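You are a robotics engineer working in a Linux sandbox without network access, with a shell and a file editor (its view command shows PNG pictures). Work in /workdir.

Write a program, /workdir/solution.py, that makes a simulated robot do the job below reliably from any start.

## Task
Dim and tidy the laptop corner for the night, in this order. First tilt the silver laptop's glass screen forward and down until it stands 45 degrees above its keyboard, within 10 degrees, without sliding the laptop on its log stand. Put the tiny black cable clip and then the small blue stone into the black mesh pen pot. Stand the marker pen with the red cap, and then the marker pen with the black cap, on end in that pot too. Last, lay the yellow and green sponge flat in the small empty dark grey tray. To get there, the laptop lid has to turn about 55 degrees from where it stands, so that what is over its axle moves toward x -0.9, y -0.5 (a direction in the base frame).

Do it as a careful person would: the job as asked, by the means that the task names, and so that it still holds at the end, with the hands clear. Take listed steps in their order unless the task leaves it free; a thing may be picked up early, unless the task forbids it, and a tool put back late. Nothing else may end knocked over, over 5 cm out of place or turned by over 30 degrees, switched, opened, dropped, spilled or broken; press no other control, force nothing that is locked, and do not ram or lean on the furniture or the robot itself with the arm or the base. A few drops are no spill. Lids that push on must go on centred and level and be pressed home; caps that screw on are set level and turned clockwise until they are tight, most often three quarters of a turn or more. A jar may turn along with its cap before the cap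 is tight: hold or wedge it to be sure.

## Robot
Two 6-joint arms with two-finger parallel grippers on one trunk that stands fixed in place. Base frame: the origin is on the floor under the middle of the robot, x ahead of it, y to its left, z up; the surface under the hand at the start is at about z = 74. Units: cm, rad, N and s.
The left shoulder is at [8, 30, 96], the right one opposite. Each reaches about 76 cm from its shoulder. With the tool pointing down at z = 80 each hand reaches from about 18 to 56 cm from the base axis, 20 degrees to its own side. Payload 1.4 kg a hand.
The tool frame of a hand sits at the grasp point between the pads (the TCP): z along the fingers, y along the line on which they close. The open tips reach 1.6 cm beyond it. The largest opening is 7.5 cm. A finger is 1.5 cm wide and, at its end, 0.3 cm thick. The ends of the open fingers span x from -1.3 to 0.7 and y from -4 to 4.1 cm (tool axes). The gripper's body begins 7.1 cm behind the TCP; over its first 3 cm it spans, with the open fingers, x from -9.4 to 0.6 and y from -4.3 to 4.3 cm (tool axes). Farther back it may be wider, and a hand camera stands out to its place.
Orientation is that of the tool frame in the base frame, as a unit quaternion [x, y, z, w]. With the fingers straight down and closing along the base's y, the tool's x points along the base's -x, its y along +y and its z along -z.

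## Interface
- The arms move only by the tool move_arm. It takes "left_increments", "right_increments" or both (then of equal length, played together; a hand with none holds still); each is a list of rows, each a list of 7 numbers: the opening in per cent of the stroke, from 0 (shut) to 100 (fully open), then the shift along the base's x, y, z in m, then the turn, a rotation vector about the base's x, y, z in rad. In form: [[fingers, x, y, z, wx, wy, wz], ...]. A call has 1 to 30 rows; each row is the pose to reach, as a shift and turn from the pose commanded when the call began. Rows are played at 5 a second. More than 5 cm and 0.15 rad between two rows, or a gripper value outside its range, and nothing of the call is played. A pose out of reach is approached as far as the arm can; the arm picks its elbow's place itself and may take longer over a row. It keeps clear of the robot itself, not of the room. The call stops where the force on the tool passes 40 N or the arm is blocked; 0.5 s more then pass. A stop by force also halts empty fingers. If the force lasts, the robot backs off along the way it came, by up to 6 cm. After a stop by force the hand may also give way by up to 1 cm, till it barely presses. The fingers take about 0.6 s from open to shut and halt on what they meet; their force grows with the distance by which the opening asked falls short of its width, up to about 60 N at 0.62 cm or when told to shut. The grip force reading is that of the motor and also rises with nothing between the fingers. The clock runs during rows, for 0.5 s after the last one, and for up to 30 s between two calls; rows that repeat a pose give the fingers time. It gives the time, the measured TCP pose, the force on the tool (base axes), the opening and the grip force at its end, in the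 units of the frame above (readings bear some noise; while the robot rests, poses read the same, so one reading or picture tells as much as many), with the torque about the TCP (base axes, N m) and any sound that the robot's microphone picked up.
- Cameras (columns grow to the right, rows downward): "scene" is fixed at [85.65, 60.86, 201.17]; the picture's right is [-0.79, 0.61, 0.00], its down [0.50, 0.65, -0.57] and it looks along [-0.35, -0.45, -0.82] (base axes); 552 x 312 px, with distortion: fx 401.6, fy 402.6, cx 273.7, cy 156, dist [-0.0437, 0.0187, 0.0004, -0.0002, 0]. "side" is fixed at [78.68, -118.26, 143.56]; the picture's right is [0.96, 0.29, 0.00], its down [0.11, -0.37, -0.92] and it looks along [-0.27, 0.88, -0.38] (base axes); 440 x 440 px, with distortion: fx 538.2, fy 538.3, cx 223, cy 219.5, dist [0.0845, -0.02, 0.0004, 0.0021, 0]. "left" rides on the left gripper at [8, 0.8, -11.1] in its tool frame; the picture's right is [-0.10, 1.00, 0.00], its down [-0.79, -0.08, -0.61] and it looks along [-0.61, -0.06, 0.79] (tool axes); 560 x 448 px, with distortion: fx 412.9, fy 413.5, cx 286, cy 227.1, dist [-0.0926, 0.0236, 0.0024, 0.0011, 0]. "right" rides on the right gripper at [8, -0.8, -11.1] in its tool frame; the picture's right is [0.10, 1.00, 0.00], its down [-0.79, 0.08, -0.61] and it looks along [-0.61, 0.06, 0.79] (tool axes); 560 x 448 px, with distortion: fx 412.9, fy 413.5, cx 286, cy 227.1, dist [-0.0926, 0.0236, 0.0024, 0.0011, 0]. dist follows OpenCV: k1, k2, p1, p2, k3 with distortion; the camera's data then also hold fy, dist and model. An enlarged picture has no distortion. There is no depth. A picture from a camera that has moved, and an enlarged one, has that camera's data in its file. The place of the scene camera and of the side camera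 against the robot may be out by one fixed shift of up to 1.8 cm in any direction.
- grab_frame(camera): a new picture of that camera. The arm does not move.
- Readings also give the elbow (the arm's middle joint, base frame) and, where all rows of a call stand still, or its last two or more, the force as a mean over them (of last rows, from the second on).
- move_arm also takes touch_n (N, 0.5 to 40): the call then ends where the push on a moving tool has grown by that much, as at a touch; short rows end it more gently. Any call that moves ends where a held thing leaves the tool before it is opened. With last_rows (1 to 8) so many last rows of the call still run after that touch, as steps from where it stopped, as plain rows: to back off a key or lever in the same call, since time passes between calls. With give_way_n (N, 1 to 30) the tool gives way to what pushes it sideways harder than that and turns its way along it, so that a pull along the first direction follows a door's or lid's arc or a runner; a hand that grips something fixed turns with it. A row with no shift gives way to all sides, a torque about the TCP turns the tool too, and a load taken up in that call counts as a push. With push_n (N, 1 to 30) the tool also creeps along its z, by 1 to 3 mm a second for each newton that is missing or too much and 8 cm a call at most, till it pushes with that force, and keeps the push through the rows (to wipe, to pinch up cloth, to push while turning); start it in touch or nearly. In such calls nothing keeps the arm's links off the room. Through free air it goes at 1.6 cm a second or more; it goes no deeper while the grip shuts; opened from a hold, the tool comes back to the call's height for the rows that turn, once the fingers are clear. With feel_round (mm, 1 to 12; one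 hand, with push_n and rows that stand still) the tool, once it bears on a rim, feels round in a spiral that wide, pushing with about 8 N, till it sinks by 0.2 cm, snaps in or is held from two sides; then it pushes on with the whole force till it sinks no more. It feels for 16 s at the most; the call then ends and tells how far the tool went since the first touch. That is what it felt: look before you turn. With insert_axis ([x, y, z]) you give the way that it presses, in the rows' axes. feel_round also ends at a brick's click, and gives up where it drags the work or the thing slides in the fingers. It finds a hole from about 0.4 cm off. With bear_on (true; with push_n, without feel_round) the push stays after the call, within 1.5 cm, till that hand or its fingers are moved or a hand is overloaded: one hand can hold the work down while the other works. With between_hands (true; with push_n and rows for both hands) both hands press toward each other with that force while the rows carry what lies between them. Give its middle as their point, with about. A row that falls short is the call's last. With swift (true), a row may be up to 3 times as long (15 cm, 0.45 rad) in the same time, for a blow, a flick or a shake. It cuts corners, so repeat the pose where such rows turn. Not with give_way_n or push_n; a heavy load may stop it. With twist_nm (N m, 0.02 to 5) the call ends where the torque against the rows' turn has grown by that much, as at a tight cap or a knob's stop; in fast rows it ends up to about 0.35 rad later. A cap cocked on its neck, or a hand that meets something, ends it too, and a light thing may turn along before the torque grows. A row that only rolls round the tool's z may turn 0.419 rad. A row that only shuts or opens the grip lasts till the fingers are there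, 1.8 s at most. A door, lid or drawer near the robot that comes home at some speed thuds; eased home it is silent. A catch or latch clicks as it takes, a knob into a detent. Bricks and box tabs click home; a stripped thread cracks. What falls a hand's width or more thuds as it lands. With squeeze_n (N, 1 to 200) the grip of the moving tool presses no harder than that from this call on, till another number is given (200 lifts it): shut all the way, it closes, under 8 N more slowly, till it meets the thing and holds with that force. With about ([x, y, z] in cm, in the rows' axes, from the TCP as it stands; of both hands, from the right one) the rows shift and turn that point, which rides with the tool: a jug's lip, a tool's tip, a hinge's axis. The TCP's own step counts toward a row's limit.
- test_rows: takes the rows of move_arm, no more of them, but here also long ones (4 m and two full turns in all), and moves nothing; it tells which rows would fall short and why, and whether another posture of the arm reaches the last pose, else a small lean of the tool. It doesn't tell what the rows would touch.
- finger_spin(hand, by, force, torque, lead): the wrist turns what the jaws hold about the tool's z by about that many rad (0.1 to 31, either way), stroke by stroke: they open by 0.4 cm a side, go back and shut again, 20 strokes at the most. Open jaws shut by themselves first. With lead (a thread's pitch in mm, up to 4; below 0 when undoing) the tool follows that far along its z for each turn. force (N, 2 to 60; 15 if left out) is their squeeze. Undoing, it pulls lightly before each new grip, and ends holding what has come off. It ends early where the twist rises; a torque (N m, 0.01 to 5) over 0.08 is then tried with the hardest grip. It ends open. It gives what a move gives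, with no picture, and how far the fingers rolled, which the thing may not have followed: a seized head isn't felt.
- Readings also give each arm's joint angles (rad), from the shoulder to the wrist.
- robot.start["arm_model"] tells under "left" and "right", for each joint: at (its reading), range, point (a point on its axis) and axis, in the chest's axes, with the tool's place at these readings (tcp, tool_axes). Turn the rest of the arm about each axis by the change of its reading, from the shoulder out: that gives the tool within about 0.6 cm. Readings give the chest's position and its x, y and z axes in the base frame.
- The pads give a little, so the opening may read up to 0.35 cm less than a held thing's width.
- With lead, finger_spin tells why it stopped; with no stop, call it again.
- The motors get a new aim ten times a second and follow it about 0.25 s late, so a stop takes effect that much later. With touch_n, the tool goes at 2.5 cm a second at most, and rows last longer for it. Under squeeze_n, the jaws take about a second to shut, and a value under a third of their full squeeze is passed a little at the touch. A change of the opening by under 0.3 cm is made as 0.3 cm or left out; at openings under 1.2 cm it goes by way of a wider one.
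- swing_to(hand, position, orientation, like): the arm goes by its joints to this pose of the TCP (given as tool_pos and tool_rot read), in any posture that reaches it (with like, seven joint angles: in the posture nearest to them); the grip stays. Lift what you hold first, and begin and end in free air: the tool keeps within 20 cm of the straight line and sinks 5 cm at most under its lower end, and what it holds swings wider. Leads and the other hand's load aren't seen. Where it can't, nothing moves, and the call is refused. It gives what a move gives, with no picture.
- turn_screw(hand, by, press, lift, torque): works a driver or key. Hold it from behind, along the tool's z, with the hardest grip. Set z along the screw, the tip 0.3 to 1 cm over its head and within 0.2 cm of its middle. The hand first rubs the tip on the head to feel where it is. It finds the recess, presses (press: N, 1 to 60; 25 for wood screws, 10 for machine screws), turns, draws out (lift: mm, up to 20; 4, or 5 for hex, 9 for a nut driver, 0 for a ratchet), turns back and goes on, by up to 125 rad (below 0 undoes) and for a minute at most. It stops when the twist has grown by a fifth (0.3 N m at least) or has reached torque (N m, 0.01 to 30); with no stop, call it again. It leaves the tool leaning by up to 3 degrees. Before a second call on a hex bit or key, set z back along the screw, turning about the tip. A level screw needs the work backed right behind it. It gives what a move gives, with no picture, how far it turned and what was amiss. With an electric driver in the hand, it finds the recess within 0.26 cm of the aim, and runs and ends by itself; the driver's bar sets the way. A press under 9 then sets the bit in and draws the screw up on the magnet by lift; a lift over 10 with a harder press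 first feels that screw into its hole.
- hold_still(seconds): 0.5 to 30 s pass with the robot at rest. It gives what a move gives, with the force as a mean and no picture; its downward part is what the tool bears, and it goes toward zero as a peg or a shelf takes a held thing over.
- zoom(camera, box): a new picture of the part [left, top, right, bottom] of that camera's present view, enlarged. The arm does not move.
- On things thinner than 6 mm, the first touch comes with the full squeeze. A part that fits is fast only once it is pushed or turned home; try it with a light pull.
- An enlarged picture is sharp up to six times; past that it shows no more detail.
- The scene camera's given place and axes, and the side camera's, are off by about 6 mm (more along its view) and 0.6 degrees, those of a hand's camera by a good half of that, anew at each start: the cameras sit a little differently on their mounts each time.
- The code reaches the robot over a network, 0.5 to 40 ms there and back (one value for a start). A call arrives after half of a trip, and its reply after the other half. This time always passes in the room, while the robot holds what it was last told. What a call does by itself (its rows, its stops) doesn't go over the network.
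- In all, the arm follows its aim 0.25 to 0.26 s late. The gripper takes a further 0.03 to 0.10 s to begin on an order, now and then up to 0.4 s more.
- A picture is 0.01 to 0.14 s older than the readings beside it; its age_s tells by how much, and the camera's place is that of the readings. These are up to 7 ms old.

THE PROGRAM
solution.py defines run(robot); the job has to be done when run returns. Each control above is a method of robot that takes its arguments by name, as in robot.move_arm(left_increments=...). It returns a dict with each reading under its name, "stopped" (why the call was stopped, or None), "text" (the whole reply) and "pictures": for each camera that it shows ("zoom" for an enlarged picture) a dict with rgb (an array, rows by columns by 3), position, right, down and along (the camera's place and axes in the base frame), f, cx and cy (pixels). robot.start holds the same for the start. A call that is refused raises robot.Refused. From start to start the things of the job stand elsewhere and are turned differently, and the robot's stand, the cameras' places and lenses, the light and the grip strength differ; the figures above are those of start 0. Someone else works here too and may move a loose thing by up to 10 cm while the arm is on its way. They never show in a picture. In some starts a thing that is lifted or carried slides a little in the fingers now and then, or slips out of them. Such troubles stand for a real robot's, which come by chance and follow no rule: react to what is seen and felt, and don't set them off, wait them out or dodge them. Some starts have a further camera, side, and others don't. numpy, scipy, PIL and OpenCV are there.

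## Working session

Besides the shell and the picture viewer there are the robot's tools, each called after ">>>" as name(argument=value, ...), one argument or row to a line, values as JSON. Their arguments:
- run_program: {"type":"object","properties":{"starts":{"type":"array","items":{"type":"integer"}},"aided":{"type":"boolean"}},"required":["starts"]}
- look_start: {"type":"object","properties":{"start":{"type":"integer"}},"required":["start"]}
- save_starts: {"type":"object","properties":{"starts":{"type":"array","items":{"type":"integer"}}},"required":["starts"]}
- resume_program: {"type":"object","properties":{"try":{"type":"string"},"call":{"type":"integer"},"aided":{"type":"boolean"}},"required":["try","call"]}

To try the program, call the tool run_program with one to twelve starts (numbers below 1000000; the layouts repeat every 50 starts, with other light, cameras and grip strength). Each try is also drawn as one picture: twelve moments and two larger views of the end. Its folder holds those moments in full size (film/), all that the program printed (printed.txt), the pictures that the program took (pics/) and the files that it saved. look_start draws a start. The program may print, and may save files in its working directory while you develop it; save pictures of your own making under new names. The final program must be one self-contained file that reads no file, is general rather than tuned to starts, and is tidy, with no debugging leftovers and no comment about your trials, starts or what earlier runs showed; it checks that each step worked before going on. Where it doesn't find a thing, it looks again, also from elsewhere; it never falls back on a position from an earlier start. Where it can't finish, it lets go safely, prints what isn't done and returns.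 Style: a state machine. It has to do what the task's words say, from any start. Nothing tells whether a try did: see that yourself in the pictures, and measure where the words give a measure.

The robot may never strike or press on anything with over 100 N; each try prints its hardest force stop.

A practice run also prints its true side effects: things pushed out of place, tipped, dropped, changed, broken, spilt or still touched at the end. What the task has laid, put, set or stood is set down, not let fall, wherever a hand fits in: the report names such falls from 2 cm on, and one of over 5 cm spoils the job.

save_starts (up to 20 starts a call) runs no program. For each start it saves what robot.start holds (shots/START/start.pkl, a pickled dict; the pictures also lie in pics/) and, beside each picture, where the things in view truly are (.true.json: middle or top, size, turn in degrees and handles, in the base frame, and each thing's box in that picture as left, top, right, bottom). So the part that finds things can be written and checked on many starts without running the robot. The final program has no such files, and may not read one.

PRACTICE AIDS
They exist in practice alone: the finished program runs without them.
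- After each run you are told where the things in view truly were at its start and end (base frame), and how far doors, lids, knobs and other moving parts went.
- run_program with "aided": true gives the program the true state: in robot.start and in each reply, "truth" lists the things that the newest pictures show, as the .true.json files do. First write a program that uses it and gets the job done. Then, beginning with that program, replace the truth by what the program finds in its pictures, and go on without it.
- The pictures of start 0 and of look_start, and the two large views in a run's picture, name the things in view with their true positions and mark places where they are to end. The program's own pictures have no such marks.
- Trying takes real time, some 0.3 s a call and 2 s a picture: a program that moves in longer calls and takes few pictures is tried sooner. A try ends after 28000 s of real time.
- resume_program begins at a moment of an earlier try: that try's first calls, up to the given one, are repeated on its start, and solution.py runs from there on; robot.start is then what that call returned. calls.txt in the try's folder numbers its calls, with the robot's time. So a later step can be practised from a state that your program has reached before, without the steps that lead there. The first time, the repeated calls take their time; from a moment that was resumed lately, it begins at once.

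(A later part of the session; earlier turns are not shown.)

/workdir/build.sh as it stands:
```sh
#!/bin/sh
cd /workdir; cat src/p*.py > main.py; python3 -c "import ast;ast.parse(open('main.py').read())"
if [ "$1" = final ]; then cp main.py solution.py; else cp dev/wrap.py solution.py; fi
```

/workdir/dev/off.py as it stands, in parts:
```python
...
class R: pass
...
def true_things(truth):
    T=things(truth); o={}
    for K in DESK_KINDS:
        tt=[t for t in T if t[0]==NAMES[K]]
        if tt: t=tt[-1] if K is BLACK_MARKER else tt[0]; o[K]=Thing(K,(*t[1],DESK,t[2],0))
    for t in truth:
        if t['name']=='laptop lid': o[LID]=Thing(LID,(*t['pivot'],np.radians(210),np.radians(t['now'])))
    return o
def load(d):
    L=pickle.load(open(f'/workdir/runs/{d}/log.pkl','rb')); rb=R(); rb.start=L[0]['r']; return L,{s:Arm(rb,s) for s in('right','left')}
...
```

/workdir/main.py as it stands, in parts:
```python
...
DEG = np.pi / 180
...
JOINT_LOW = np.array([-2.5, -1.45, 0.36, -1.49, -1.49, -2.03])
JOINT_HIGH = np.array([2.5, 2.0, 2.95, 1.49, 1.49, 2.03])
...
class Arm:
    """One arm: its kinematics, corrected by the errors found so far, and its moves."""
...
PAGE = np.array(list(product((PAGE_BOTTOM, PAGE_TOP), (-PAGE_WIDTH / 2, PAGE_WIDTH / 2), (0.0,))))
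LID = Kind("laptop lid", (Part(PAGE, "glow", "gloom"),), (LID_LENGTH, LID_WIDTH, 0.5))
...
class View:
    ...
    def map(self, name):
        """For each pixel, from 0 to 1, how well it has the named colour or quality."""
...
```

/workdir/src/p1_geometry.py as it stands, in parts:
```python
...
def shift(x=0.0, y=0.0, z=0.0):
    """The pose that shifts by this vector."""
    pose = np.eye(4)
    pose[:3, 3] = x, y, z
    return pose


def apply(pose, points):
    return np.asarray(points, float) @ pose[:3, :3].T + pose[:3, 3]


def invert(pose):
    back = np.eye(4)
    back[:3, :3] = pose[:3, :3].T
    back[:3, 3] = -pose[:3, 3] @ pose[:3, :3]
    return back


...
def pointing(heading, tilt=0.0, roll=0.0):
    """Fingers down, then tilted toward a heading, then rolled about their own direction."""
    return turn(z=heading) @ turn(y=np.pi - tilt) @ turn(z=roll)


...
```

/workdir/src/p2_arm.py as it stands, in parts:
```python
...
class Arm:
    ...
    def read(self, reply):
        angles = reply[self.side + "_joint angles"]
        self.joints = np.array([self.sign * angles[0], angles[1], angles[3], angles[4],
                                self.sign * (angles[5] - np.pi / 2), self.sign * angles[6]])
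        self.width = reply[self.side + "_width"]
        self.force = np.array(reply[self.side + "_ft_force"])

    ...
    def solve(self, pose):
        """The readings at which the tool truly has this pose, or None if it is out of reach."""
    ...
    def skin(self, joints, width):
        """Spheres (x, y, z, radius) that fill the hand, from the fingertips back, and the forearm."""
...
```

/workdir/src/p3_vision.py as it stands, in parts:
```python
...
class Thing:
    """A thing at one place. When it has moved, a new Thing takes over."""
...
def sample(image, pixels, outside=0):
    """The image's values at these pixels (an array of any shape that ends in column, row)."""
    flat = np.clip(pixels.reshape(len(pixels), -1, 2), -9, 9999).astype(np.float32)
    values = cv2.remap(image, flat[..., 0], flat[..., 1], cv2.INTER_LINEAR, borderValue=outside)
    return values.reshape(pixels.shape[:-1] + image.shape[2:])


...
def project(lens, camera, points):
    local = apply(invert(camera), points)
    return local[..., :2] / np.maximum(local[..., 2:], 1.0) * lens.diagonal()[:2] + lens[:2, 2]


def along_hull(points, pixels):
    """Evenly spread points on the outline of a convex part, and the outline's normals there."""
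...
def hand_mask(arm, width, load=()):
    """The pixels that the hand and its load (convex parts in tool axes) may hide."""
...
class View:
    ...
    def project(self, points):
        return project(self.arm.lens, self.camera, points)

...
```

```bash
cd /workdir && cat src/p4_scene.py src/p5_plans.py
```

```text
# ------------------------------------------------------------------------------------ scene

SURE = 0.55                          # the match from which a thing counts as seen
NEARBY = np.array([1.0, 1.0, 0.3, 0.3, 1e-3])


class Scene:
    """What all the pictures tell together: where the things are and how the arms err."""

    def __init__(self, arms):
        self.arms = arms
        self.views = []
        self.things = {}
        self.standing = []               # spheres that fill the markers in the pot
        self.clutter = np.full(MAP_X.shape, 99.0, np.float32)

    def attach(self, thing, view, sighting):
        """Counts the edges round a sighting in one picture as those of this thing."""
        view.outlines[thing] = view.outline(sighting, 3)

    def adjust(self, scales=(6, 3, 2)):
        """Fits the arms' errors, each picture's joint play and all things to all edges seen."""
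        views = [view for view in self.views if view.outlines]
        things = list(dict.fromkeys(thing for view in views for thing in view.outlines))
        sizes = [ARM_ERRORS] * len(self.arms) + [6] * len(views) + [5] * len(things)
        slots = dict(zip([*self.arms, *views, *things], np.split(np.arange(sum(sizes)), np.cumsum(sizes))))
        stiffness = np.concatenate([np.ones(sum(sizes) - 5 * len(things))] + [t.leeway ** -2.0 for t in things])
        for scale in scales:
            strain = np.concatenate([arm.errors for arm in self.arms] + [view.play for view in views]
                                    + [thing.state - thing.expected for thing in things])
            matrix, pull = np.diag(stiffness), stiffness * strain
            for view in views:
                for thing, outline in view.outlines.items():
                    errors, by_state, by_camera = view.misfit(outline, thing)
                    rows = np.c_[by_camera @ view.motion, by_state]
                    slot = np.r_[slots[view.arm], slots[view], slots[thing]]
                    weighted = rows.T * weights(errors, scale)
                    matrix[np.ix_(slot, slot)] += weighted @ rows
                    pull[slot] += weighted @ errors
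            step = -np.linalg.solve(matrix, pull)
            for arm in self.arms:
                arm.calibrate(arm.errors + step[slots[arm]])
            for thing in things:
                thing.state += step[slots[thing]]
            for view in views:
                view.play += step[slots[view]]
            for view in self.views:
                view.camera = view.locate(np.r_[view.arm.errors, view.play])

    def survey(self, views):
        """Calibrates an arm on the plainest things in its pictures, then finds all things in them."""
        find_fingertips(views)
        self.views += views
        for kind in (SPONGE, TRAY, POT, RED_MARKER, STONE):
            finds = [(view, sighting) for view in views
                     for quality, sighting in search(kind, [view], most=2) if quality > SURE]
            groups = [[(view, other) for view, other in finds if sighting.resembles(other)] for _, sighting in finds]
            group = max(groups, key=len, default=[])
            if len(group) > 1:
                thing = group[0][1].copy()
                for view, sighting in group:
                    sighting.state[3] = thing.state[3] + wrapped(sighting.state[3] - thing.state[3], kind.period)
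                    self.attach(thing, view, sighting)
        self.adjust((200, 60, 20, 8, 4, 2, 2))
        for view in views:
            view.outlines.clear()
        for kind in DESK_KINDS:
            self.find(kind, views)
        self.adjust()
        self.map_clutter(views)

    def find(self, kind, views):
        """Searches these pictures for a thing, and takes note of it where it is found."""
        others = [thing for other, thing in self.things.items() if other not in (kind, LID)]
        for quality, thing in search(kind, views):
            if quality > SURE and not any(other.covers(thing.state[:3], 0.3) for other in others):
                self.things[kind] = thing
                for view in views:
                    self.confirm(kind, view)
                return thing
        return None

    def confirm(self, kind, view):
        """The thing as this picture shows it, if it shows it about where it was."""
        thing = self.things.get(kind)
        if thing is None or view.sees(thing) < 0.25:
            return None
        sighting = refine(thing.copy(), [view], (12, 7, 4), NEARBY)
        seen = match(sighting, [view]) > SURE
        if seen:
            if sighting.distance(thing) > 1.0:
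                thing = self.things[kind] = sighting.copy()
            self.attach(thing, view, sighting)
        if kind is POT and (seen or view.sees(thing) < 0.6):
            view.hide(apply(thing.pose, kind.points))
        return sighting if seen else None

    def find_lid(self, view):
        """The lid as this picture shows it, or None."""
        quality, sighting = search_lid(view)
        if quality < SURE:
            return None
        self.views.append(view)
        self.attach(self.things.setdefault(LID, sighting.copy()), view, sighting)
        self.adjust((100, 30, 10, 4, 2))
        return sighting

    def map_clutter(self, views):
        """Finds, for each cell, how far it is from anything that is neither bare desk nor a known thing."""
        values, shown = from_above(views, "desk", DESK)
        bare = ((values * shown).max(axis=0) > 0.5).astype(np.uint8)
        known = np.zeros_like(bare)
        for kind, thing in self.things.items():
            if kind is not LID:
                corners = apply(thing.pose, slab(*kind.size[:2], 0.5, 0, 0))[:, :2]
                cv2.fillConvexPoly(known, hull((corners - [MAP_X[0, 0], MAP_Y[0, 0]]) / CELL).astype(np.int32), 1)
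        known = cv2.dilate(known, round_brush(7))
        bare = cv2.morphologyEx(bare | known | (MAP_X < 23), cv2.MORPH_CLOSE, round_brush(3))
        _, labels = cv2.connectedComponents(cv2.morphologyEx(bare, cv2.MORPH_OPEN, round_brush(4)))
        free = np.isin(labels, labels[(known > 0) & (labels > 0)]).astype(np.uint8)
        self.clutter = CELL * (cv2.distanceTransform(free, cv2.DIST_L2, 3)
                               - cv2.distanceTransform(1 - free, cv2.DIST_L2, 3))


# ------------------------------------------------------------------------------------ plans

CLUTTER_HEIGHT = 6.5                 # taken for whatever stands on the desk and is not known
AMPLE = 2.5                          # more clearance than this is no better
HOVER = 6.0


@dataclass
class Hold:
    """A thing in the hand: its pose in tool axes and, for a marker, which end is its foot."""
    kind: Kind
    pose: np.ndarray
    foot: int = 0
    width: float = 0.0

    def ends(self):
        """A marker's foot and head in tool axes."""
        return apply(self.pose, [(end * MARKER_END, 0, MARKER_AXIS) for end in (self.foot, -self.foot)])

    def spheres(self):
        length, width, height = self.kind.size
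        radius = min(width, height) / 2
        xs = np.linspace(radius - length / 2, length / 2 - radius, int(length / radius) - 1)
        points = list(product(xs, {radius - width / 2, width / 2 - radius}, (height / 2,)))
        return np.c_[apply(self.pose, points), np.full(len(points), radius)]


@dataclass
class Plan:
    """A pose for the tool, how good it is and how far the fingers are open there."""
    score: float
    pose: np.ndarray
    opening: float = 0.0
    hold: Hold = None


def best_of(plans):
    return max(plans, key=lambda plan: plan.score, default=None)


def outside(excess):
    """The signed distance from a box, given by how much a point exceeds it along each axis."""
    return np.linalg.norm(np.maximum(excess, 0), axis=-1) + np.minimum(excess.max(axis=-1), 0)


class Room:
    """Everything that an arm and its load have to keep clear of."""

    def __init__(self, scene, arm, hold=None, ignore=()):
        self.arm, self.hold, self.clutter = arm, hold, scene.clutter
        self.load = hold.spheres() if hold else np.zeros((0, 4))
        self.pot = scene.things.get(POT)
        boxes = [(shift(-5, 0, 76), (36, 100, 20))]
        for kind, thing in scene.things.items():
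            if kind is LID:
                level = shift(*thing.state[:3]) @ turn(z=thing.state[3])
                boxes.append((level @ shift(10.5, 0, -5.2), (24.5, LID_WIDTH + 1, 11)))
                if kind not in ignore:
                    boxes.append((thing.pose @ shift(x=LID_LENGTH / 2), (LID_LENGTH + 0.5, LID_WIDTH + 0.5, 1.4)))
            elif kind is not POT and kind not in ignore:
                boxes.append((thing.pose @ shift(z=kind.size[2] / 2), kind.size))
        self.boxes = np.array([invert(pose)[:3] for pose, _ in boxes])
        self.halves = np.array([size for _, size in boxes]) / 2
        other = next(other for other in scene.arms if other is not arm)
        self.spheres = np.vstack([other.skin(other.joints, other.width)[-25:], *scene.standing])

    def distances(self, points):
        """How far each point is from the nearest thing, the desk's top aside."""
        local = np.einsum("bij,pj->pbi", self.boxes[..., :3], points) + self.boxes[..., 3]
        cells = (points[:, :2] - [MAP_X[0, 0], MAP_Y[0, 0]]) / CELL
        clutter = sample(self.clutter, np.clip(cells, 0, np.array(MAP_X.shape[::-1]) - 1))
        distances = [outside(np.abs(local) - self.halves).min(axis=1),
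                     outside(np.c_[clutter, points[:, 2] - DESK - CLUTTER_HEIGHT]),
                     (np.linalg.norm(points[:, None] - self.spheres[:, :3], axis=2) - self.spheres[:, 3]).min(axis=1)]
        if self.pot:
            radius = np.linalg.norm(points[:, :2] - self.pot.state[:2], axis=1)
            wall = np.abs(radius - POT_RADIUS + POT_WALL / 2) - POT_WALL / 2
            distances.append(outside(np.c_[wall, points[:, 2] - DESK - POT_HEIGHT]))
        return np.min(distances, axis=0)

    def clearance(self, joints, width, landing=False):
        """The least gap round the arm and its load. On landing, load and fingertips may meet the desk."""
        skin = self.arm.skin(joints, width)
        hand = skin[:-7]
        column = np.linalg.norm(hand[:, :2] - self.arm.base[:2], axis=1) - hand[:, 3] - 5.0
        if not landing:
            skin = np.r_[skin, np.c_[apply(self.arm.tool(joints), self.load[:, :3]), self.load[:, 3]]]
        above = skin[:, 2] - skin[:, 3] - DESK + (skin[:, 3] < 1.3) * (AMPLE if landing else 0)
        return min((self.distances(skin[:, :3]) - skin[:, 3]).min(), above.min(), column.min())

    def gap(self, poses, width, landing=False):
        """The least clearance in these poses, up to what is ample; far below 0 if one is out of reach."""
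        path = [self.arm.solve(pose) for pose in poses]
        if any(joints is None for joints in path):
            return -99.0
        limit = min(np.min(np.minimum(joints - JOINT_LOW, JOINT_HIGH - joints)) for joints in path)
        return min(AMPLE, 30 * limit, *(self.clearance(joints, width, landing) for joints in path))

    def route(self, goal, width):
        """A joint path to the goal that keeps clear of everything."""
        arm = self.arm

        def raised(joints, height):
            pose = arm.tool(joints)
            inward = -toward(joints[0])
            options = (arm.solve(shift(*(height * share * UP + back * inward)) @ pose)
                       for share in (1, 0.5) for back in (0, 4, 8))
            return next((option for option in options if option is not None), joints)

        def margin(path):
            steps = [arm.joints] + arm.subdivide(arm.joints, path, 2.5)
            gaps = np.array([self.clearance(joints, width) for joints in steps])
            count = np.arange(len(steps))
            needed = np.minimum(np.minimum(gaps[0] + 0.5 * count, gaps[-1] + 0.5 * count[::-1]), AMPLE + 1)
            return (gaps - needed).min() + 0.4

        hubs = [arm.solve(placed(pointing(0, tilt), arm.base + (x, 0, 4))) for x, tilt in ((28, 0.3), (32, 0.9))]
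        paths = [[goal]] + [[raised(arm.joints, height), *hub, raised(goal, height), goal]
                            for hub in ([], hubs[:1], hubs[1:]) for height in (4, 9, 15)]
        best = (-np.inf, None)
        for path in paths:
            best = max(best, (margin(path), path), key=lambda option: option[0])
            if best[0] >= 0:
                break
        if best[0] < -2.0:
            raise Setback("there is no clear way")
        return best[1]

    def bearing(self, point):
        return np.arctan2(*(point[:2] - self.arm.base[:2])[::-1])


def viewpoints(room, thing, width, load):
    """Poses from which the hand's camera sees a thing well, the best first."""
    arm, corners = room.arm, apply(thing.pose, thing.kind.points)
    hidden, mount = hand_mask(arm, width, load), arm.camera_mount()
    plans = []
    for turned, tilt, distance, pixel in product((0, -0.5, 0.5, -1.0, 1.0), (-0.15, 0.05, 0.25, 0.45), (23, 28, 34, 41),
                                                 ((286, 100), (130, 110), (440, 110))):
        ray = np.linalg.solve(arm.lens, (*pixel, 1))
        pose = placed(pointing(room.bearing(thing.state) + turned, tilt), corners.mean(axis=0),
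                      apply(mount, distance * ray / np.linalg.norm(ray)))
        shown = np.mean(sample(hidden, project(arm.lens, pose @ mount, corners), outside=1) == 0)
        if shown < 0.7 or room.gap([pose], width) < AMPLE:
            continue
        sight = np.linspace(corners.mean(axis=0), apply(pose, mount[:3, 3]), 12)[1:7]
        blocked = thing.kind is not POT and room.distances(sight + [0, 0, 1.5]).min() < 1.5
        plans.append(Plan(10 * shown - 0.1 * distance - abs(turned) - abs(pixel[0] - 286) / 200 - 5 * blocked, pose))
    return sorted(plans, key=lambda plan: -plan.score)


def pinch(spot, heading, tilt, lean, tip_height, opening):
    """The pose whose fingers close on a spot, with their lowest corner this high above the desk."""
    pose = turn(z=heading) @ turn(x=lean) @ pointing(0, tilt)
    tips = DESK + tip_height + FINGER_EDGE * abs(np.sin(tilt)) + opening / 2 * abs(np.sin(lean))
    return placed(pose, spot, (0, 0, TIP - (spot[2] - tips) / -pose[2, 2]))


def grasps(room, thing):
    """The ways to take a thing from the desk."""
    kind, yaw = thing.kind, thing.state[3]
    if kind in MARKERS:
        ways = [((end * (MARKER_END - 2.3), 0, MARKER_AXIS), yaw + (end < 0) * np.pi, -end, 0.2 * (end < 0))
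                for end in (1, -1)]
        tip_height, openings = 0.1, (4.6, 3.6)
    elif kind is SPONGE:
        ways = [((0, 0, 2.3), yaw + turned, 0, 0) for turned in (0, np.pi)]
        tip_height, openings = 1.3, (STROKE,)
    elif kind is STONE:
        ways = [((0, 0, 1.2), yaw + turned, 0, 0.8 * abs(np.sin(turned))) for turned in np.arange(12) * np.pi / 6]
        tip_height, openings = 0.3, (5.6, 4.8)
    else:
        ways = [((0, 0, 0.7), yaw + turned, 0, 0.5 * abs(np.sin(turned))) for turned in np.arange(4) * np.pi / 2]
        tip_height, openings = 0.15, (4.6, 3.8)
    plans = []
    for (spot, heading, foot, cost), tilt, lean, opening in product(
            ways, (-0.42, -0.28, -0.14, 0, 0.14, 0.28, 0.42, 0.6), (0, -0.2, 0.2), openings):
        pose = pinch(apply(thing.pose, spot), heading, tilt, lean, tip_height, opening)
        gap = room.gap([pose, shift(z=HOVER) @ pose], opening, landing=True)
        if gap > 0:
            cost += 0.3 * (openings[0] - opening) + 5 * abs(lean) + (0 if kind in MARKERS else 1.5 * abs(tilt))
            cost += 0.2 * abs(wrapped(heading - room.bearing(thing.state)))
            plans.append(Plan(gap - cost, pose, opening, Hold(kind, invert(pose) @ thing.pose, foot)))
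    return plans


def plan_lowering(room, hold):
    """The pose that holds a small thing as deep in the pot as the fingers can go and open."""
    rim, opening = np.r_[room.pot.state[:2], DESK + POT_HEIGHT], hold.width + 0.7
    plans = []
    for turned, tilt, depth, back in product((0, -0.3, 0.3), (0.25, 0.4, 0.55, 0.7, 0.85), np.arange(0, 4.6, 0.5),
                                             (-0.6, 0, 0.6)):
        heading = room.bearing(rim) + turned
        pose = placed(pointing(heading, tilt), rim - depth * UP - back * toward(heading), (0, 0, TIP))
        gap = room.gap([pose, shift(z=depth + 3) @ pose], opening)
        if gap > 0.3:
            plans.append(Plan(depth + 10 * min(gap, 0.8) - abs(turned), pose, opening))
    return best_of(plans)


def plan_standing(room, hold):
    """The pose that stands a marker on the pot's floor, leaning almost on the rim."""
    floor = np.r_[room.pot.state[:2], DESK + POT_FLOOR]
    foot, head = hold.ends()
    axis = (head - foot) / np.linalg.norm(head - foot)
    opening, plans = hold.width + 1.6, []
    for side, turned, raised in product(np.arange(8) * np.pi / 4, (0, -0.35, 0.35, -0.7, 0.7), (0.3, 2.0)):
        outward = toward(room.bearing(floor) + side)
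        spot = floor + raised * UP + 1.1 * outward
        lean = (POT_HEIGHT - POT_FLOOR - raised) * UP + 1.1 * outward
        pose = pointing(room.bearing(floor) + turned, np.arctan2(-axis[0], -axis[2]))
        pose = turn(*np.cross(pose[:3, :3] @ axis, lean / np.linalg.norm(lean))) @ pose
        pose = placed(pose, spot, foot)
        above = shift(z=POT_HEIGHT + 2 - raised) @ pose
        gap = room.gap([pose, above], opening, landing=True)
        if gap > 0.3:
            way = np.linspace(spot, apply(above, foot), 8)
            body = np.r_[way, np.linspace(spot, apply(pose, head), 8)[:, None][:, 0]]
            apart = np.linalg.norm(body[:, None] - room.spheres[:, :3], axis=2).min() - 2 * MARKER_RADIUS
            plans.append(Plan(2 * min(gap, 1.3) + min(apart, 1.0) + 0.5 * abs(np.sin(side))
                              - 0.5 * abs(turned) - 0.5 * raised, pose, opening))
    return best_of(plans)


def plan_laying(room, hold, tray):
    """The pose that lays the sponge in the tray."""
    plans = []
    for turned in (0, np.pi):
        pose = tray.pose @ shift(z=TRAY_FLOOR) @ turn(z=turned) @ invert(hold.pose)
        gap = room.gap([pose, shift(z=HOVER) @ pose], STROKE, landing=True)
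        if gap > 0.3:
            plans.append(Plan(gap, pose, STROKE))
    return best_of(plans)


def plan_setting_down(room, hold, count=12):
    """Poses that put a held thing back on a bare part of the desk, lying as it lay before."""
    plans = []
    for x, y, yaw in product(np.arange(29, 48, 3), np.arange(-45, -10, 3), np.arange(8) * np.pi / 4):
        rest = shift(x, y, DESK + 0.1) @ turn(z=yaw)
        pose = rest @ invert(hold.pose)
        spheres = hold.spheres()
        free = (room.distances(apply(pose, spheres[:, :3])) - spheres[:, 3]).min()
        if free > 1.5:
            plans.append(Plan(min(free, 4.0) - 0.05 * np.hypot(x - 36, y + 28), pose, hold.width + 1.6))
    plans.sort(key=lambda plan: -plan.score)
    reachable = (plan for plan in plans if room.gap([plan.pose, shift(z=HOVER) @ plan.pose], plan.opening, True) > 1)
    return list(islice(reachable, count))


def plan_tilting(room, lid, angle):
    """Poses in which a finger's straight edge hooks over the lid's top edge and draws it to an angle."""
    touch = (FINGER_EDGE, 0, -1.5)
    plans = []
    for along, turned, tilt in product((0, -5), (0, -0.15, -0.3), np.arange(0.5, 1.2, 0.1)):
        poses = []
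        for share in np.linspace(0, 1, 14):
            now = (lid.state[4] + 3 * DEG) * (1 - share) + angle * share
            edge = apply(thing_pose(np.r_[lid.state[:4], now]), (LID_LENGTH, along, 0.3))
            pose = pointing(lid.state[3] + np.pi + turned, tilt * (1 - share) + 0.8 * share)
            poses.append(placed(pose, edge, touch))
        poses = [shift(z=4.5) @ poses[0], *poses, shift(z=5) @ poses[-1]]
        if room.gap(poses, 0) >= AMPLE:
            plans.append((tilt + 0.02 * abs(along) + 0.3 * abs(turned), poses))
    return min(plans, key=lambda plan: plan[0], default=(0, None))[1]
```

```bash
cd /workdir && cat dev/t9.py dev/off.py dev/rec.py dev/t4.py; ls shots/0 shots/0/pics; cat shots/0/pics/000_scene.true.json | head -c 3000
```

```text
from off import *
from multiprocessing import Pool
def setup(st):
    rb=R(); rb.start=pickle.load(open(f'../shots/{st}/start.pkl','rb')); A=Arm(rb,'right'); L=Arm(rb,'left'); S=Scene([A,L]); S.things=true_things(rb.start['truth'])
    px,py=S.things[LID].state[:2]
    free=((MAP_X<px+5)&(np.hypot(MAP_X-px+15.8,MAP_Y-py+80)>5.5)&(np.hypot(MAP_X-px+6,MAP_Y-py+72)>5.5)).astype(np.uint8)
    S.clutter=CELL*(cv2.distanceTransform(free,cv2.DIST_L2,3)-cv2.distanceTransform(1-free,cv2.DIST_L2,3))
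    return S,A,L
def desc(A,p):
    return 'none' if p is None else f'{p.score:.1f}/t{np.arccos(-p.pose[2,2]):.2f}'
def one(st):
    t0=time.time(); S,A,L=setup(st); out=f'{st:2d} '
    if len(S.things)<8: return out+'missing truth'
    P=plan_tilting(Room(S,L,ignore=(LID,)),S.things[LID],46*DEG); out+='lid '+('none' if P is None else f'{np.arccos(-P[1][2,2]):.1f}')
    S.things[LID].state[4]=45*DEG; L.joints=L.solve(placed(pointing(.7),np.array([24,48,98.])))
    for K in (CLIP,STONE,RED_MARKER,BLACK_MARKER,SPONGE):
        G=sorted(grasps(Room(S,A,ignore=(K,)),S.things[K]),key=lambda p:-p.score); S.things.pop(K); out+=' | '
        if not G: out+='NOGRASP'; continue
        best=None; seen={}
        for g in G:
            g.hold.width={CLIP:1.6,STONE:2.7}.get(K,1.9); room=Room(S,A,g.hold)
            key=round(float(g.hold.pose[2,0]*g.hold.foot),1) if K in MARKERS else 0 if K is not SPONGE else id(g)
            if key not in seen: seen[key]=plan_standing(room,g.hold) if K in MARKERS else plan_laying(room,g.hold,S.things[TRAY]) if K is SPONGE else plan_lowering(room,g.hold)
            p=seen[key]
            if p and (best is None or g.score+p.score>best[0].score+best[1].score): best=(g,p)
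        if not best: out+='NOPLACE '+desc(A,G[0]); continue
        g,p=best; out+=desc(A,g)+' '+desc(A,p)
        if K in (CLIP,STONE): out+=f' d{83.8-apply(p.pose,(0,0,TIP))[2]:.1f}'
        if K in MARKERS: S.standing.append(np.c_[np.linspace(*apply(p.pose,g.hold.ends()),12),np.full(12,.95)])
    return out+f' {time.time()-t0:.0f}s'
if __name__=='__main__':
    with Pool(2) as p:
        for o in p.imap(one,range(int(sys.argv[1]),int(sys.argv[2]))): print(o,flush=True)
import sys,pickle,time,json; sys.path[:0]=['/workdir','/workdir/dev']
from main import *
import main
from e2 import things
np.set_printoptions(precision=2,suppress=True,linewidth=170)
class R: pass
NAMES={CLIP:'cable clip',STONE:'blue stone',RED_MARKER:'marker pen',BLACK_MARKER:'marker pen',SPONGE:'sponge',TRAY:'parts tray',POT:'pen pot'}
def true_things(truth):
    T=things(truth); o={}
    for K in DESK_KINDS:
        tt=[t for t in T if t[0]==NAMES[K]]
        if tt: t=tt[-1] if K is BLACK_MARKER else tt[0]; o[K]=Thing(K,(*t[1],DESK,t[2],0))
    for t in truth:
        if t['name']=='laptop lid': o[LID]=Thing(LID,(*t['pivot'],np.radians(210),np.radians(t['now'])))
    return o
def load(d):
    L=pickle.load(open(f'/workdir/runs/{d}/log.pkl','rb')); rb=R(); rb.start=L[0]['r']; return L,{s:Arm(rb,s) for s in('right','left')}
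def views(L,arms):
    for o in L[1:]:
        if o['name']=='move_arm':
            for a in arms.values(): a.read(o['r'])
        if o['name']=='grab_frame' and o['args']['camera'] in arms:
            s=o['args']['camera']; yield View(arms[s],o['r']['pictures'][s])
def draw(v,ths,label=''):
    im=np.clip(v.rgb[:,:,::-1]*1.3,0,255).astype(np.uint8); im[v.hidden>0]//=2
    for t in ths:
        for p in [x.points for x in t.kind.parts]: cv2.polylines(im,[(hull(v.project(apply(t.pose,p)))*16).astype(np.int32)],True,(0,255,255),1,cv2.LINE_AA,4)
    cv2.putText(im,label,(5,440),0,.8,(0,255,255)); return im
def sheet(ims,n=4,f=.75,name='a'):
    ims=[cv2.resize(i,None,fx=f,fy=f,interpolation=cv2.INTER_AREA) for i in ims]; ims+=[ims[0]*0]*(-len(ims)%n)
    cv2.imwrite(f'/workdir/view/{name}.png',np.vstack([np.hstack(ims[i:i+n]) for i in range(0,len(ims),n)]))
def crop(v,t,half,size=280,reach=4,gain=1.6):
    u=v.project(t.state[:3]+[0,0,t.kind.size[2]/2]); h=half*413/np.linalg.norm(t.state[:3]-v.camera[:3,3]); k=size/2/h
    M=np.array([[k,0,size/2-k*u[0]],[0,k,size/2-k*u[1]]]); im=np.clip(v.rgb[:,:,::-1]*gain,0,255).astype(np.uint8); im[v.hidden>0]//=2
    im=cv2.warpAffine(im,M,(size,size),flags=cv2.INTER_CUBIC); f=lambda p:p@M[:,:2].T+M[:,2]
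    for p in [x.points for x in t.kind.parts]: cv2.polylines(im,[(hull(f(v.project(apply(t.pose,p))))*16).astype(np.int32)],True,(0,255,255),1,cv2.LINE_AA,4)
    for p in f(v.outline(t,reach).pixels): cv2.circle(im,tuple(p.round().astype(int).tolist()),2,(0,0,255),-1)
    c=v.colours(t); cv2.putText(im,f'{match(t,[v]):.2f} c{c.mean() if len(c) else 0:.2f}',(3,14),0,.5,(255,0,255)); return im
def calibrated(d,n=8):
    """views calibrated on the true things"""
    L,arms=load(d); T=true_things(L[0]['r']['truth']); S=Scene(list(arms.values())); g=views(L,arms); V=[next(g) for _ in range(n)]
    S.survey(V)
    for t in T.values(): t.leeway=np.array([.05,.05,.03,.01,1e-3])
    for it in range(3):
        for v in V:
            v.outlines={}; v.reset()
            for K in DESK_KINDS:
                s=refine(T[K].copy(),[v],(10,6,4),NEARBY)
                if match(s,[v])>.45: v.outlines[T[K]]=v.outline(s,3)
        S.adjust()
    return S,T,V
import pickle, numpy as np
class Rec:
    """Records every call; hides the truth from the program."""
    def __init__(s,robot):
        s._r=robot; s.Refused=robot.Refused; s.log=[dict(name='start',args={},r=robot.start)]; s.truth=robot.start.get('truth'); s.start={k:v for k,v in robot.start.items() if k!='truth'}
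    def __getattr__(s,name):
        def call(**k):
            r=getattr(s._r,name)(**k); s.log.append(dict(name=name,args=k,r=r))
            if 'truth' in r: s.truth=r['truth']
            return {k:v for k,v in r.items() if k!='truth'}
        return call
    def save(s): pickle.dump(s.log,open('log.pkl','wb'))
from off import *
for d in sys.argv[1:]:
    L,arms=load(d); T=true_things(L[0]['r']['truth']); S=Scene(list(arms.values())); g=views(L,arms); V=[next(g) for _ in range(8)]
    t0=time.time(); S.survey(V); A=arms['right']; print(d,'time',round(time.time()-t0,1),'leeway',A.mount_leeway,'err',A.errors[:6],A.errors[12:])
    for K in DESK_KINDS:
        t=S.things.get(K)
        if t is None: print('  MISSING',K.name,[(round(q,2),f.state[:2].round()) for q,f in search(K,V)]); continue
        for v in V: v.reset() if K is POT else 0
        print(f'  {K.name:26s}',t.state[:2]-T[K].state[:2],int(np.degrees(wrapped(t.state[3]-T[K].state[3],K.period))),'n',sum(t in v.outlines for v in V),'all',[round(float(q),2) for q,f in search(K,V)],'each',np.array([match(t,[v]) for v in V if v.sees(t)>.7]))
        if K is POT: [v.hide(apply(t.pose,POT.points)) for v in V]
    W=[]
    for v in W:
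        q,l=search_lid(v); print('  lid',v.arm.side,round(q,2),None if l is None else (l.state-T[LID].state)*[1,1,1,57,57])
        S.find_lid(v)
    if LID in S.things: print('  LID',(S.things[LID].state-T[LID].state)*[1,1,1,57,57])
    cl=cv2.resize(cv2.applyColorMap(np.clip(S.clutter*12+128,0,255).astype(np.uint8),2)//(1+(S.clutter<0)[...,None]).astype(np.uint8),(560,448))
    sheet([draw(v,S.things.values()) for v in V+W]+[cl],name=d)
shots/0:
pics
start.pkl

shots/0/pics:
000_left.json
000_left.png
000_left.true.json
000_right.json
000_right.png
000_right.true.json
000_scene.json
000_scene.png
000_scene.true.json
000_side.json
000_side.png
000_side.true.json
{"time_s": 0.0, "things": [{"name": "laptop lid", "centre": [59.0, 22.9, 95.8], "handles": [[60.7, 23.9, 106.6]], "moves": "turns", "axis": [-0.5, 0.87, 0.0], "pivot": [57.3, 22.0, 84.7], "now": 100.1, "shut_open": [0.0, 125.0], "box": [208, 194, 331, 259]}, {"name": "cable clip", "centre": [33.7, -32.7, 75.1], "size": [2.2, 1.6, 2.3], "yaw": 128.0, "tilt": 0, "foot_top_z": [74.0, 76.3], "box": [236, 110, 242, 116]}, {"name": "pen pot", "centre": [57.4, -14.1, 78.9], "size": [8.0, 8.0, 9.8], "yaw": 97.0, "tilt": 0, "foot_top_z": [74.0, 83.8], "box": [199, 152, 226, 186]}, {"name": "blue stone", "centre": [41.6, -8.6, 75.2], "size": [3.4, 2.8, 2.4], "yaw": 84.0, "tilt": 0, "foot_top_z": [74.0, 76.4], "box": [254, 158, 261, 163]}, {"name": "marker pen", "centre": [46.5, -32.9, 74.9], "size": [13.5, 2.0, 1.8], "yaw": -79.0, "tilt": 0, "foot_top_z": [74.0, 75.8], "box": [199, 119, 225, 139]}, {"name": "pen pot", "top": [57.4, -14.1, 74.4], "size": [5.5, 5.5], "yaw": 97.0}, {"name": "marker pen", "centre": [48.6, -14.6, 74.9], "size": [13.5, 2.0, 1.8], "yaw": 90.0, "tilt": 0, "foot_top_z": [74.0, 75.8], "box": [222,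 149, 246, 175]}, {"name": "sponge", "centre": [33.1, -13.3, 75.6], "corners": [[37.2, -9.8, 74.3], [31.4, -8.2, 74.3], [29.0, -16.8, 76.9], [34.8, -18.4, 74.3]], "top_z": 77.2, "box": [256, 129, 280, 156]}, {"name": "parts tray", "top": [55.6, -32.6, 74.3], "size": [12.0, 7.6], "yaw": -84.0}, {"name": "laptop control key", "centre": [39.7, 27.0, 84.2], "handles": [[39.7, 27.0, 84.3]], "moves": "slides", "axis": [0.0, 0.0, -1.0], "now": -0.0, "shut_open": [0.0, 0.2]}, {"name": "laptop caps key", "centre": [43.5, 29.2, 84.2], "handles": [[43.5, 29.2, 84.3]], "moves": "slides", "axis": [0.0, 0.0, -1.0], "now": -0.0, "shut_open": [0.0, 0.2]}, {"name": "laptop shift key", "centre": [42.1, 27.1, 84.2], "handles": [[42.1, 27.1, 84.3]], "moves": "slides", "axis": [0.0, 0.0, -1.0], "now": -0.0, "shut_open": [0.0, 0.2]}, {"name": "laptop function key", "centre": [40.8, 25.1, 84.2], "handles": [[40.8, 25.1, 84.3]], "moves": "slides", "axis": [0.0, 0.0, -1.0], "now": -0.0, "shut_open": [0.0, 0.2]}, {"name": "laptop tab key", "centre": [45.3, 30.2, 84.2], "handles": [[45.3, 30.2, 84.3]], "moves": "slides", "axis": [0.0, 0.0, -1.0], "now": -0.0, "shut_open": [0.0, 0.2]}, {"name": "laptop a key", "centre": [44.6, 27.3, 84.2], "handles": [[44.6, 27.3, 84.3]], "moves": "slides", "axis": [0.0, 0.0, -1.0], "now": -0.0, "shut_open": [0.0, 0.2]}, {"name": "laptop q key", "centre": [46.4, 28.3, 84.2], "handles": [[46.4, 28.3, 84.3]], "moves": "slides", "axis": [0.0, 0.0, -1.0], "now": -0.0, "shut_open": [0.0, 0.2]}]}
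```

View /workdir/start0/pics/000_scene.png

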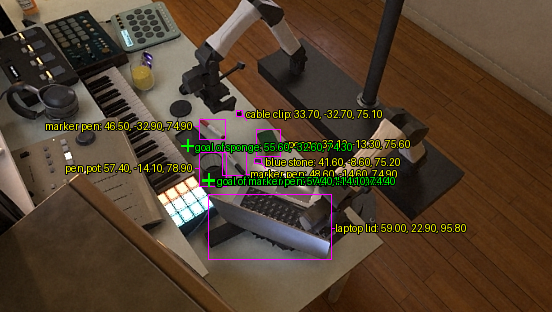

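```bash
cd /workdir/dev && sed -n 1,30p e2.py | head -30; python3 - <<'E'
import re
s=open('t9.py').read()
s=s.replace("S.things=true_things(rb.start['truth'])","S.things=true_things(shot_truth(st))")
open('t9.py','w').write(s)
s=open('off.py').read()
s+='''
def shot_truth(st):
    import glob
    best=[]
    for f in sorted(glob.glob(f'/workdir/shots/{st}/pics/*.true.json')):
        for t in json.load(open(f))['things']:
            key=(t['name'],str(t.get('centre',t.get('top'))))
            if key not in [k for k,_ in best]: best.append((key,t))
    sc=json.load(open(f'/workdir/shots/{st}/pics/000_scene.true.json'))['things']
    keys=[(t['name'],str(t.get('centre',t.get('top')))) for t in sc]
    return sc+[t for k,t in best if k not in keys]
'''
open('off.py','w').write(s)
E
cd /workdir && ./build.sh && cd dev && time python3 t9.py 0 6
```

```text
import sys; sys.path.insert(0,'/workdir/dev')
from vis import *
S0=dict(cap0=2.1,cap1=6.75,capr=.9,plug0=-6.75,plug1=-5.9,plugr=.85,mz=.9,sl=9,sw=6,sr=.7,sh=3.2,tl=12.6,tw=8.2,tr=.8,th=1.4,pr=4.,pb=.8,prim=9.2,stl=3.4,stw=2.8,sth=2.0,str=1.3)
def parts(S):
    cap=[rod(S['cap0'],S['cap1'],S['capr'],S['mz']),rod(S['plug0'],S['plug1'],S['plugr'],S['mz'])]
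    return {'marker pen':cap,'sponge':[slab(S['sl'],S['sw'],S['sr'],0.1,S['sh'])],'parts tray':[slab(S['tl'],S['tw'],S['tr'],0.1,S['th'])],
     'pen pot':[slab(2*S['pr'],2*S['pr'],S['pr'],0,S['pb'],n=7),slab(2*S['pr'],2*S['pr'],S['pr'],S['prim'],9.8,n=7)],'blue stone':[slab(S['stl'],S['stw'],S['str'],0.2,S['sth'])],
     'cable clip':[slab(2.2,1.6,.3,0.1,1.2)]}
def things(truth):
    o=[]
    for t in truth:
        n=t['name']
        if n=='sponge':
            c=np.array(t['corners']); d=c[2]-c[1]; e=c[1]-c[0]
            if np.hypot(*d[:2])<np.hypot(*e[:2]): d=e
            o.append((n,c[:,:2].mean(0),np.arctan2(d[1],d[0])))
        elif n=='parts tray' and 'top' in t: o.append((n,np.array(t['top'][:2]),np.radians(t['yaw'])))
        elif n in('marker pen','pen pot','blue stone','cable clip') and 'centre' in t: o.append((n,np.array(t['centre'][:2]),np.radians(t['yaw'])))
    return o
def world(S,T):
    P=parts(S); return [p@rz(a).T+[*c,DESK] for n,c,a in T for p in P[n]]
def pose(v,x): return v.R@Rot.from_rotvec(x[:3]).as_matrix().T, v.p+x[3:]
def fit(v,Ws,x=None):
    if x is None:
        best=None
        sm=np.clip((.6-v.tone[...,2])/.3,-1,1)*~v.hidden
        m=np.zeros(sm.shape,np.uint8)
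        for P in Ws: cv2.fillConvexPoly(m,cv2.convexHull(v.project(P).round().astype(np.int32)),1)
        k=m-(cv2.dilate(m,np.ones((17,17)))-m).astype(np.float32)*1.0
        c=cv2.matchTemplate(np.pad(sm,40).astype(np.float32),k.astype(np.float32),cv2.TM_CCORR); dy,dx=np.array(np.unravel_index(c.argmax(),c.shape))-40
 0 lid 0.9 | 2.3/t0.00 11.0/t0.40 d3.0 | 0.6/t0.00 10.0/t0.40 d2.0 | 1.7/t0.14 3.4/t1.55 | 1.9/t0.14 2.3/t1.47 | NOPLACE 2.4/t0.00 15s
 1 lid 0.9 | 2.5/t0.00 11.0/t0.25 d3.0 | 2.1/t0.28 10.2/t0.25 d2.5 | 2.3/t0.14 3.4/t1.55 | 1.3/t0.42 2.3/t1.09 | NOPLACE 2.3/t0.00 19s
 2 lid 1.0 | 1.2/t0.14 11.0/t0.40 d3.0 | 1.7/t0.00 10.0/t0.40 d2.0 | 1.0/t0.14 2.8/t1.58 | NOPLACE 1.2/t0.63 | NOPLACE 2.3/t0.00 14s
 3 lid 0.9 | 2.3/t0.00 11.0/t0.25 d3.0 | 1.1/t0.14 10.2/t0.25 d2.5 | 2.2/t0.14 3.4/t1.55 | NOPLACE 0.9/t0.46 | NOPLACE 2.4/t0.00 18s
 4 lid 1.0 | 2.1/t0.00 11.0/t0.40 d3.0 | 1.3/t0.42 10.0/t0.40 d2.0 | 2.0/t0.00 3.3/t1.49 | 1.0/t0.28 2.8/t1.41 | NOPLACE 2.5/t0.00 17s
 5 lid 1.0 | 1.2/t0.28 11.0/t0.40 d3.0 | 1.5/t0.14 10.0/t0.40 d2.0 | 2.1/t0.14 3.0/t1.59 | -0.1/t0.42 2.7/t1.27 | NOPLACE 2.5/t0.00 15s
real	0m52.811s
user	1m38.541s
sys	0m0.217s
```

```bash
cd /workdir/dev && cat > t10.py <<'E'
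from off import *
rb=R(); rb.start=pickle.load(open('../shots/0/start.pkl','rb')); A=Arm(rb,'right'); L=Arm(rb,'left')
def share(arm,pose,lid,mask):
    pix=project(arm.lens,pose@arm.mount,apply(lid.pose,PAGE)); pts,_=along_hull(PAGE,pix)
    eye=apply(invert(lid.pose),(pose@arm.mount)[:3,3])
    return np.mean(sample(mask,project(arm.lens,pose@arm.mount,apply(lid.pose,pts)),outside=1)==0)*(eye[2]<-12)
for arm,angles,ys in ((A,(100,45),(-22,-16,-10,-4)),(L,(100,),(8,14,20,26,32,38,44))):
    mask=hand_mask(arm,0); res=[]
    for x,y,z,h,t in product((24,28,32),ys,(94,98,102,106),np.arange(-.6,1.3,.2),(.7,.8,.9,1.,1.1,1.2)):
        pose=shift(x,y,z)@pointing(h,t); q=arm.solve(pose)
        if q is None or np.minimum(q-JOINT_LOW,JOINT_HIGH-q).min()<.1: continue
        sk=arm.skin(q,0)[:-7]
        if (np.linalg.norm(sk[:,:2]-arm.base[:2],axis=1)-sk[:,3]-5).min()<2.5: continue
        s=min(share(arm,pose,Thing(LID,(px,py,84.7,210*DEG,a*DEG)),mask) for px in (52.3,62.3) for py in (22,32) for a in angles)
        res.append((round(s,2),x,y,z,round(h,1),t))
    res.sort(reverse=True)
    for y in ys: print(arm.side,[tuple(map(float,r)) for r in res if r[2]==y][:3])
E
time python3 t10.py
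```

```text
right [(1.0, 28.0, -22.0, 106.0, 0.8, 1.1), (1.0, 24.0, -22.0, 98.0, 1.2, 1.2), (0.97, 24.0, -22.0, 106.0, 1.0, 1.1)]
right [(0.93, 28.0, -16.0, 98.0, 1.2, 1.2), (0.91, 32.0, -16.0, 98.0, 0.8, 1.2), (0.91, 28.0, -16.0, 98.0, 0.8, 1.2)]
right [(0.91, 28.0, -10.0, 98.0, 1.0, 1.2), (0.91, 28.0, -10.0, 98.0, 0.8, 1.2), (0.91, 24.0, -10.0, 98.0, 0.8, 1.2)]
right [(0.91, 28.0, -4.0, 98.0, 0.8, 1.2), (0.91, 24.0, -4.0, 98.0, 0.6, 1.2), (0.9, 32.0, -4.0, 98.0, 0.8, 1.2)]
left [(0.87, 32.0, 8.0, 98.0, 0.6, 1.1), (0.82, 32.0, 8.0, 98.0, 0.6, 1.0), (0.81, 32.0, 8.0, 94.0, 0.6, 1.1)]
left [(0.88, 32.0, 14.0, 102.0, 0.6, 1.0), (0.88, 32.0, 14.0, 98.0, 0.6, 1.1), (0.87, 32.0, 14.0, 94.0, 0.6, 1.2)]
left [(0.89, 24.0, 20.0, 98.0, 0.4, 1.2), (0.87, 32.0, 20.0, 98.0, 0.4, 1.1), (0.87, 32.0, 20.0, 94.0, 0.4, 1.2)]
left [(0.86, 24.0, 26.0, 106.0, 0.4, 0.9), (0.82, 32.0, 26.0, 102.0, 0.2, 0.9), (0.82, 32.0, 26.0, 98.0, 0.2, 1.0)]
left [(0.81, 32.0, 32.0, 98.0, 0.0, 1.0), (0.79, 32.0, 32.0, 106.0, 0.2, 0.8), (0.79, 32.0, 32.0, 94.0, 0.0, 1.1)]
left [(0.82, 24.0, 38.0, 98.0, -0.2, 1.1), (0.81, 28.0, 38.0, 94.0, -0.4, 1.2), (0.81, 24.0, 38.0, 94.0, -0.2, 1.2)]
left [(0.88, 24.0, 44.0, 98.0, 0.0, 1.2), (0.85, 24.0, 44.0, 106.0, 0.0, 0.9), (0.84, 24.0, 44.0, 102.0, 0.0, 1.0)]
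real	0m30.868s
user	0m30.765s
sys	0m0.160s
```

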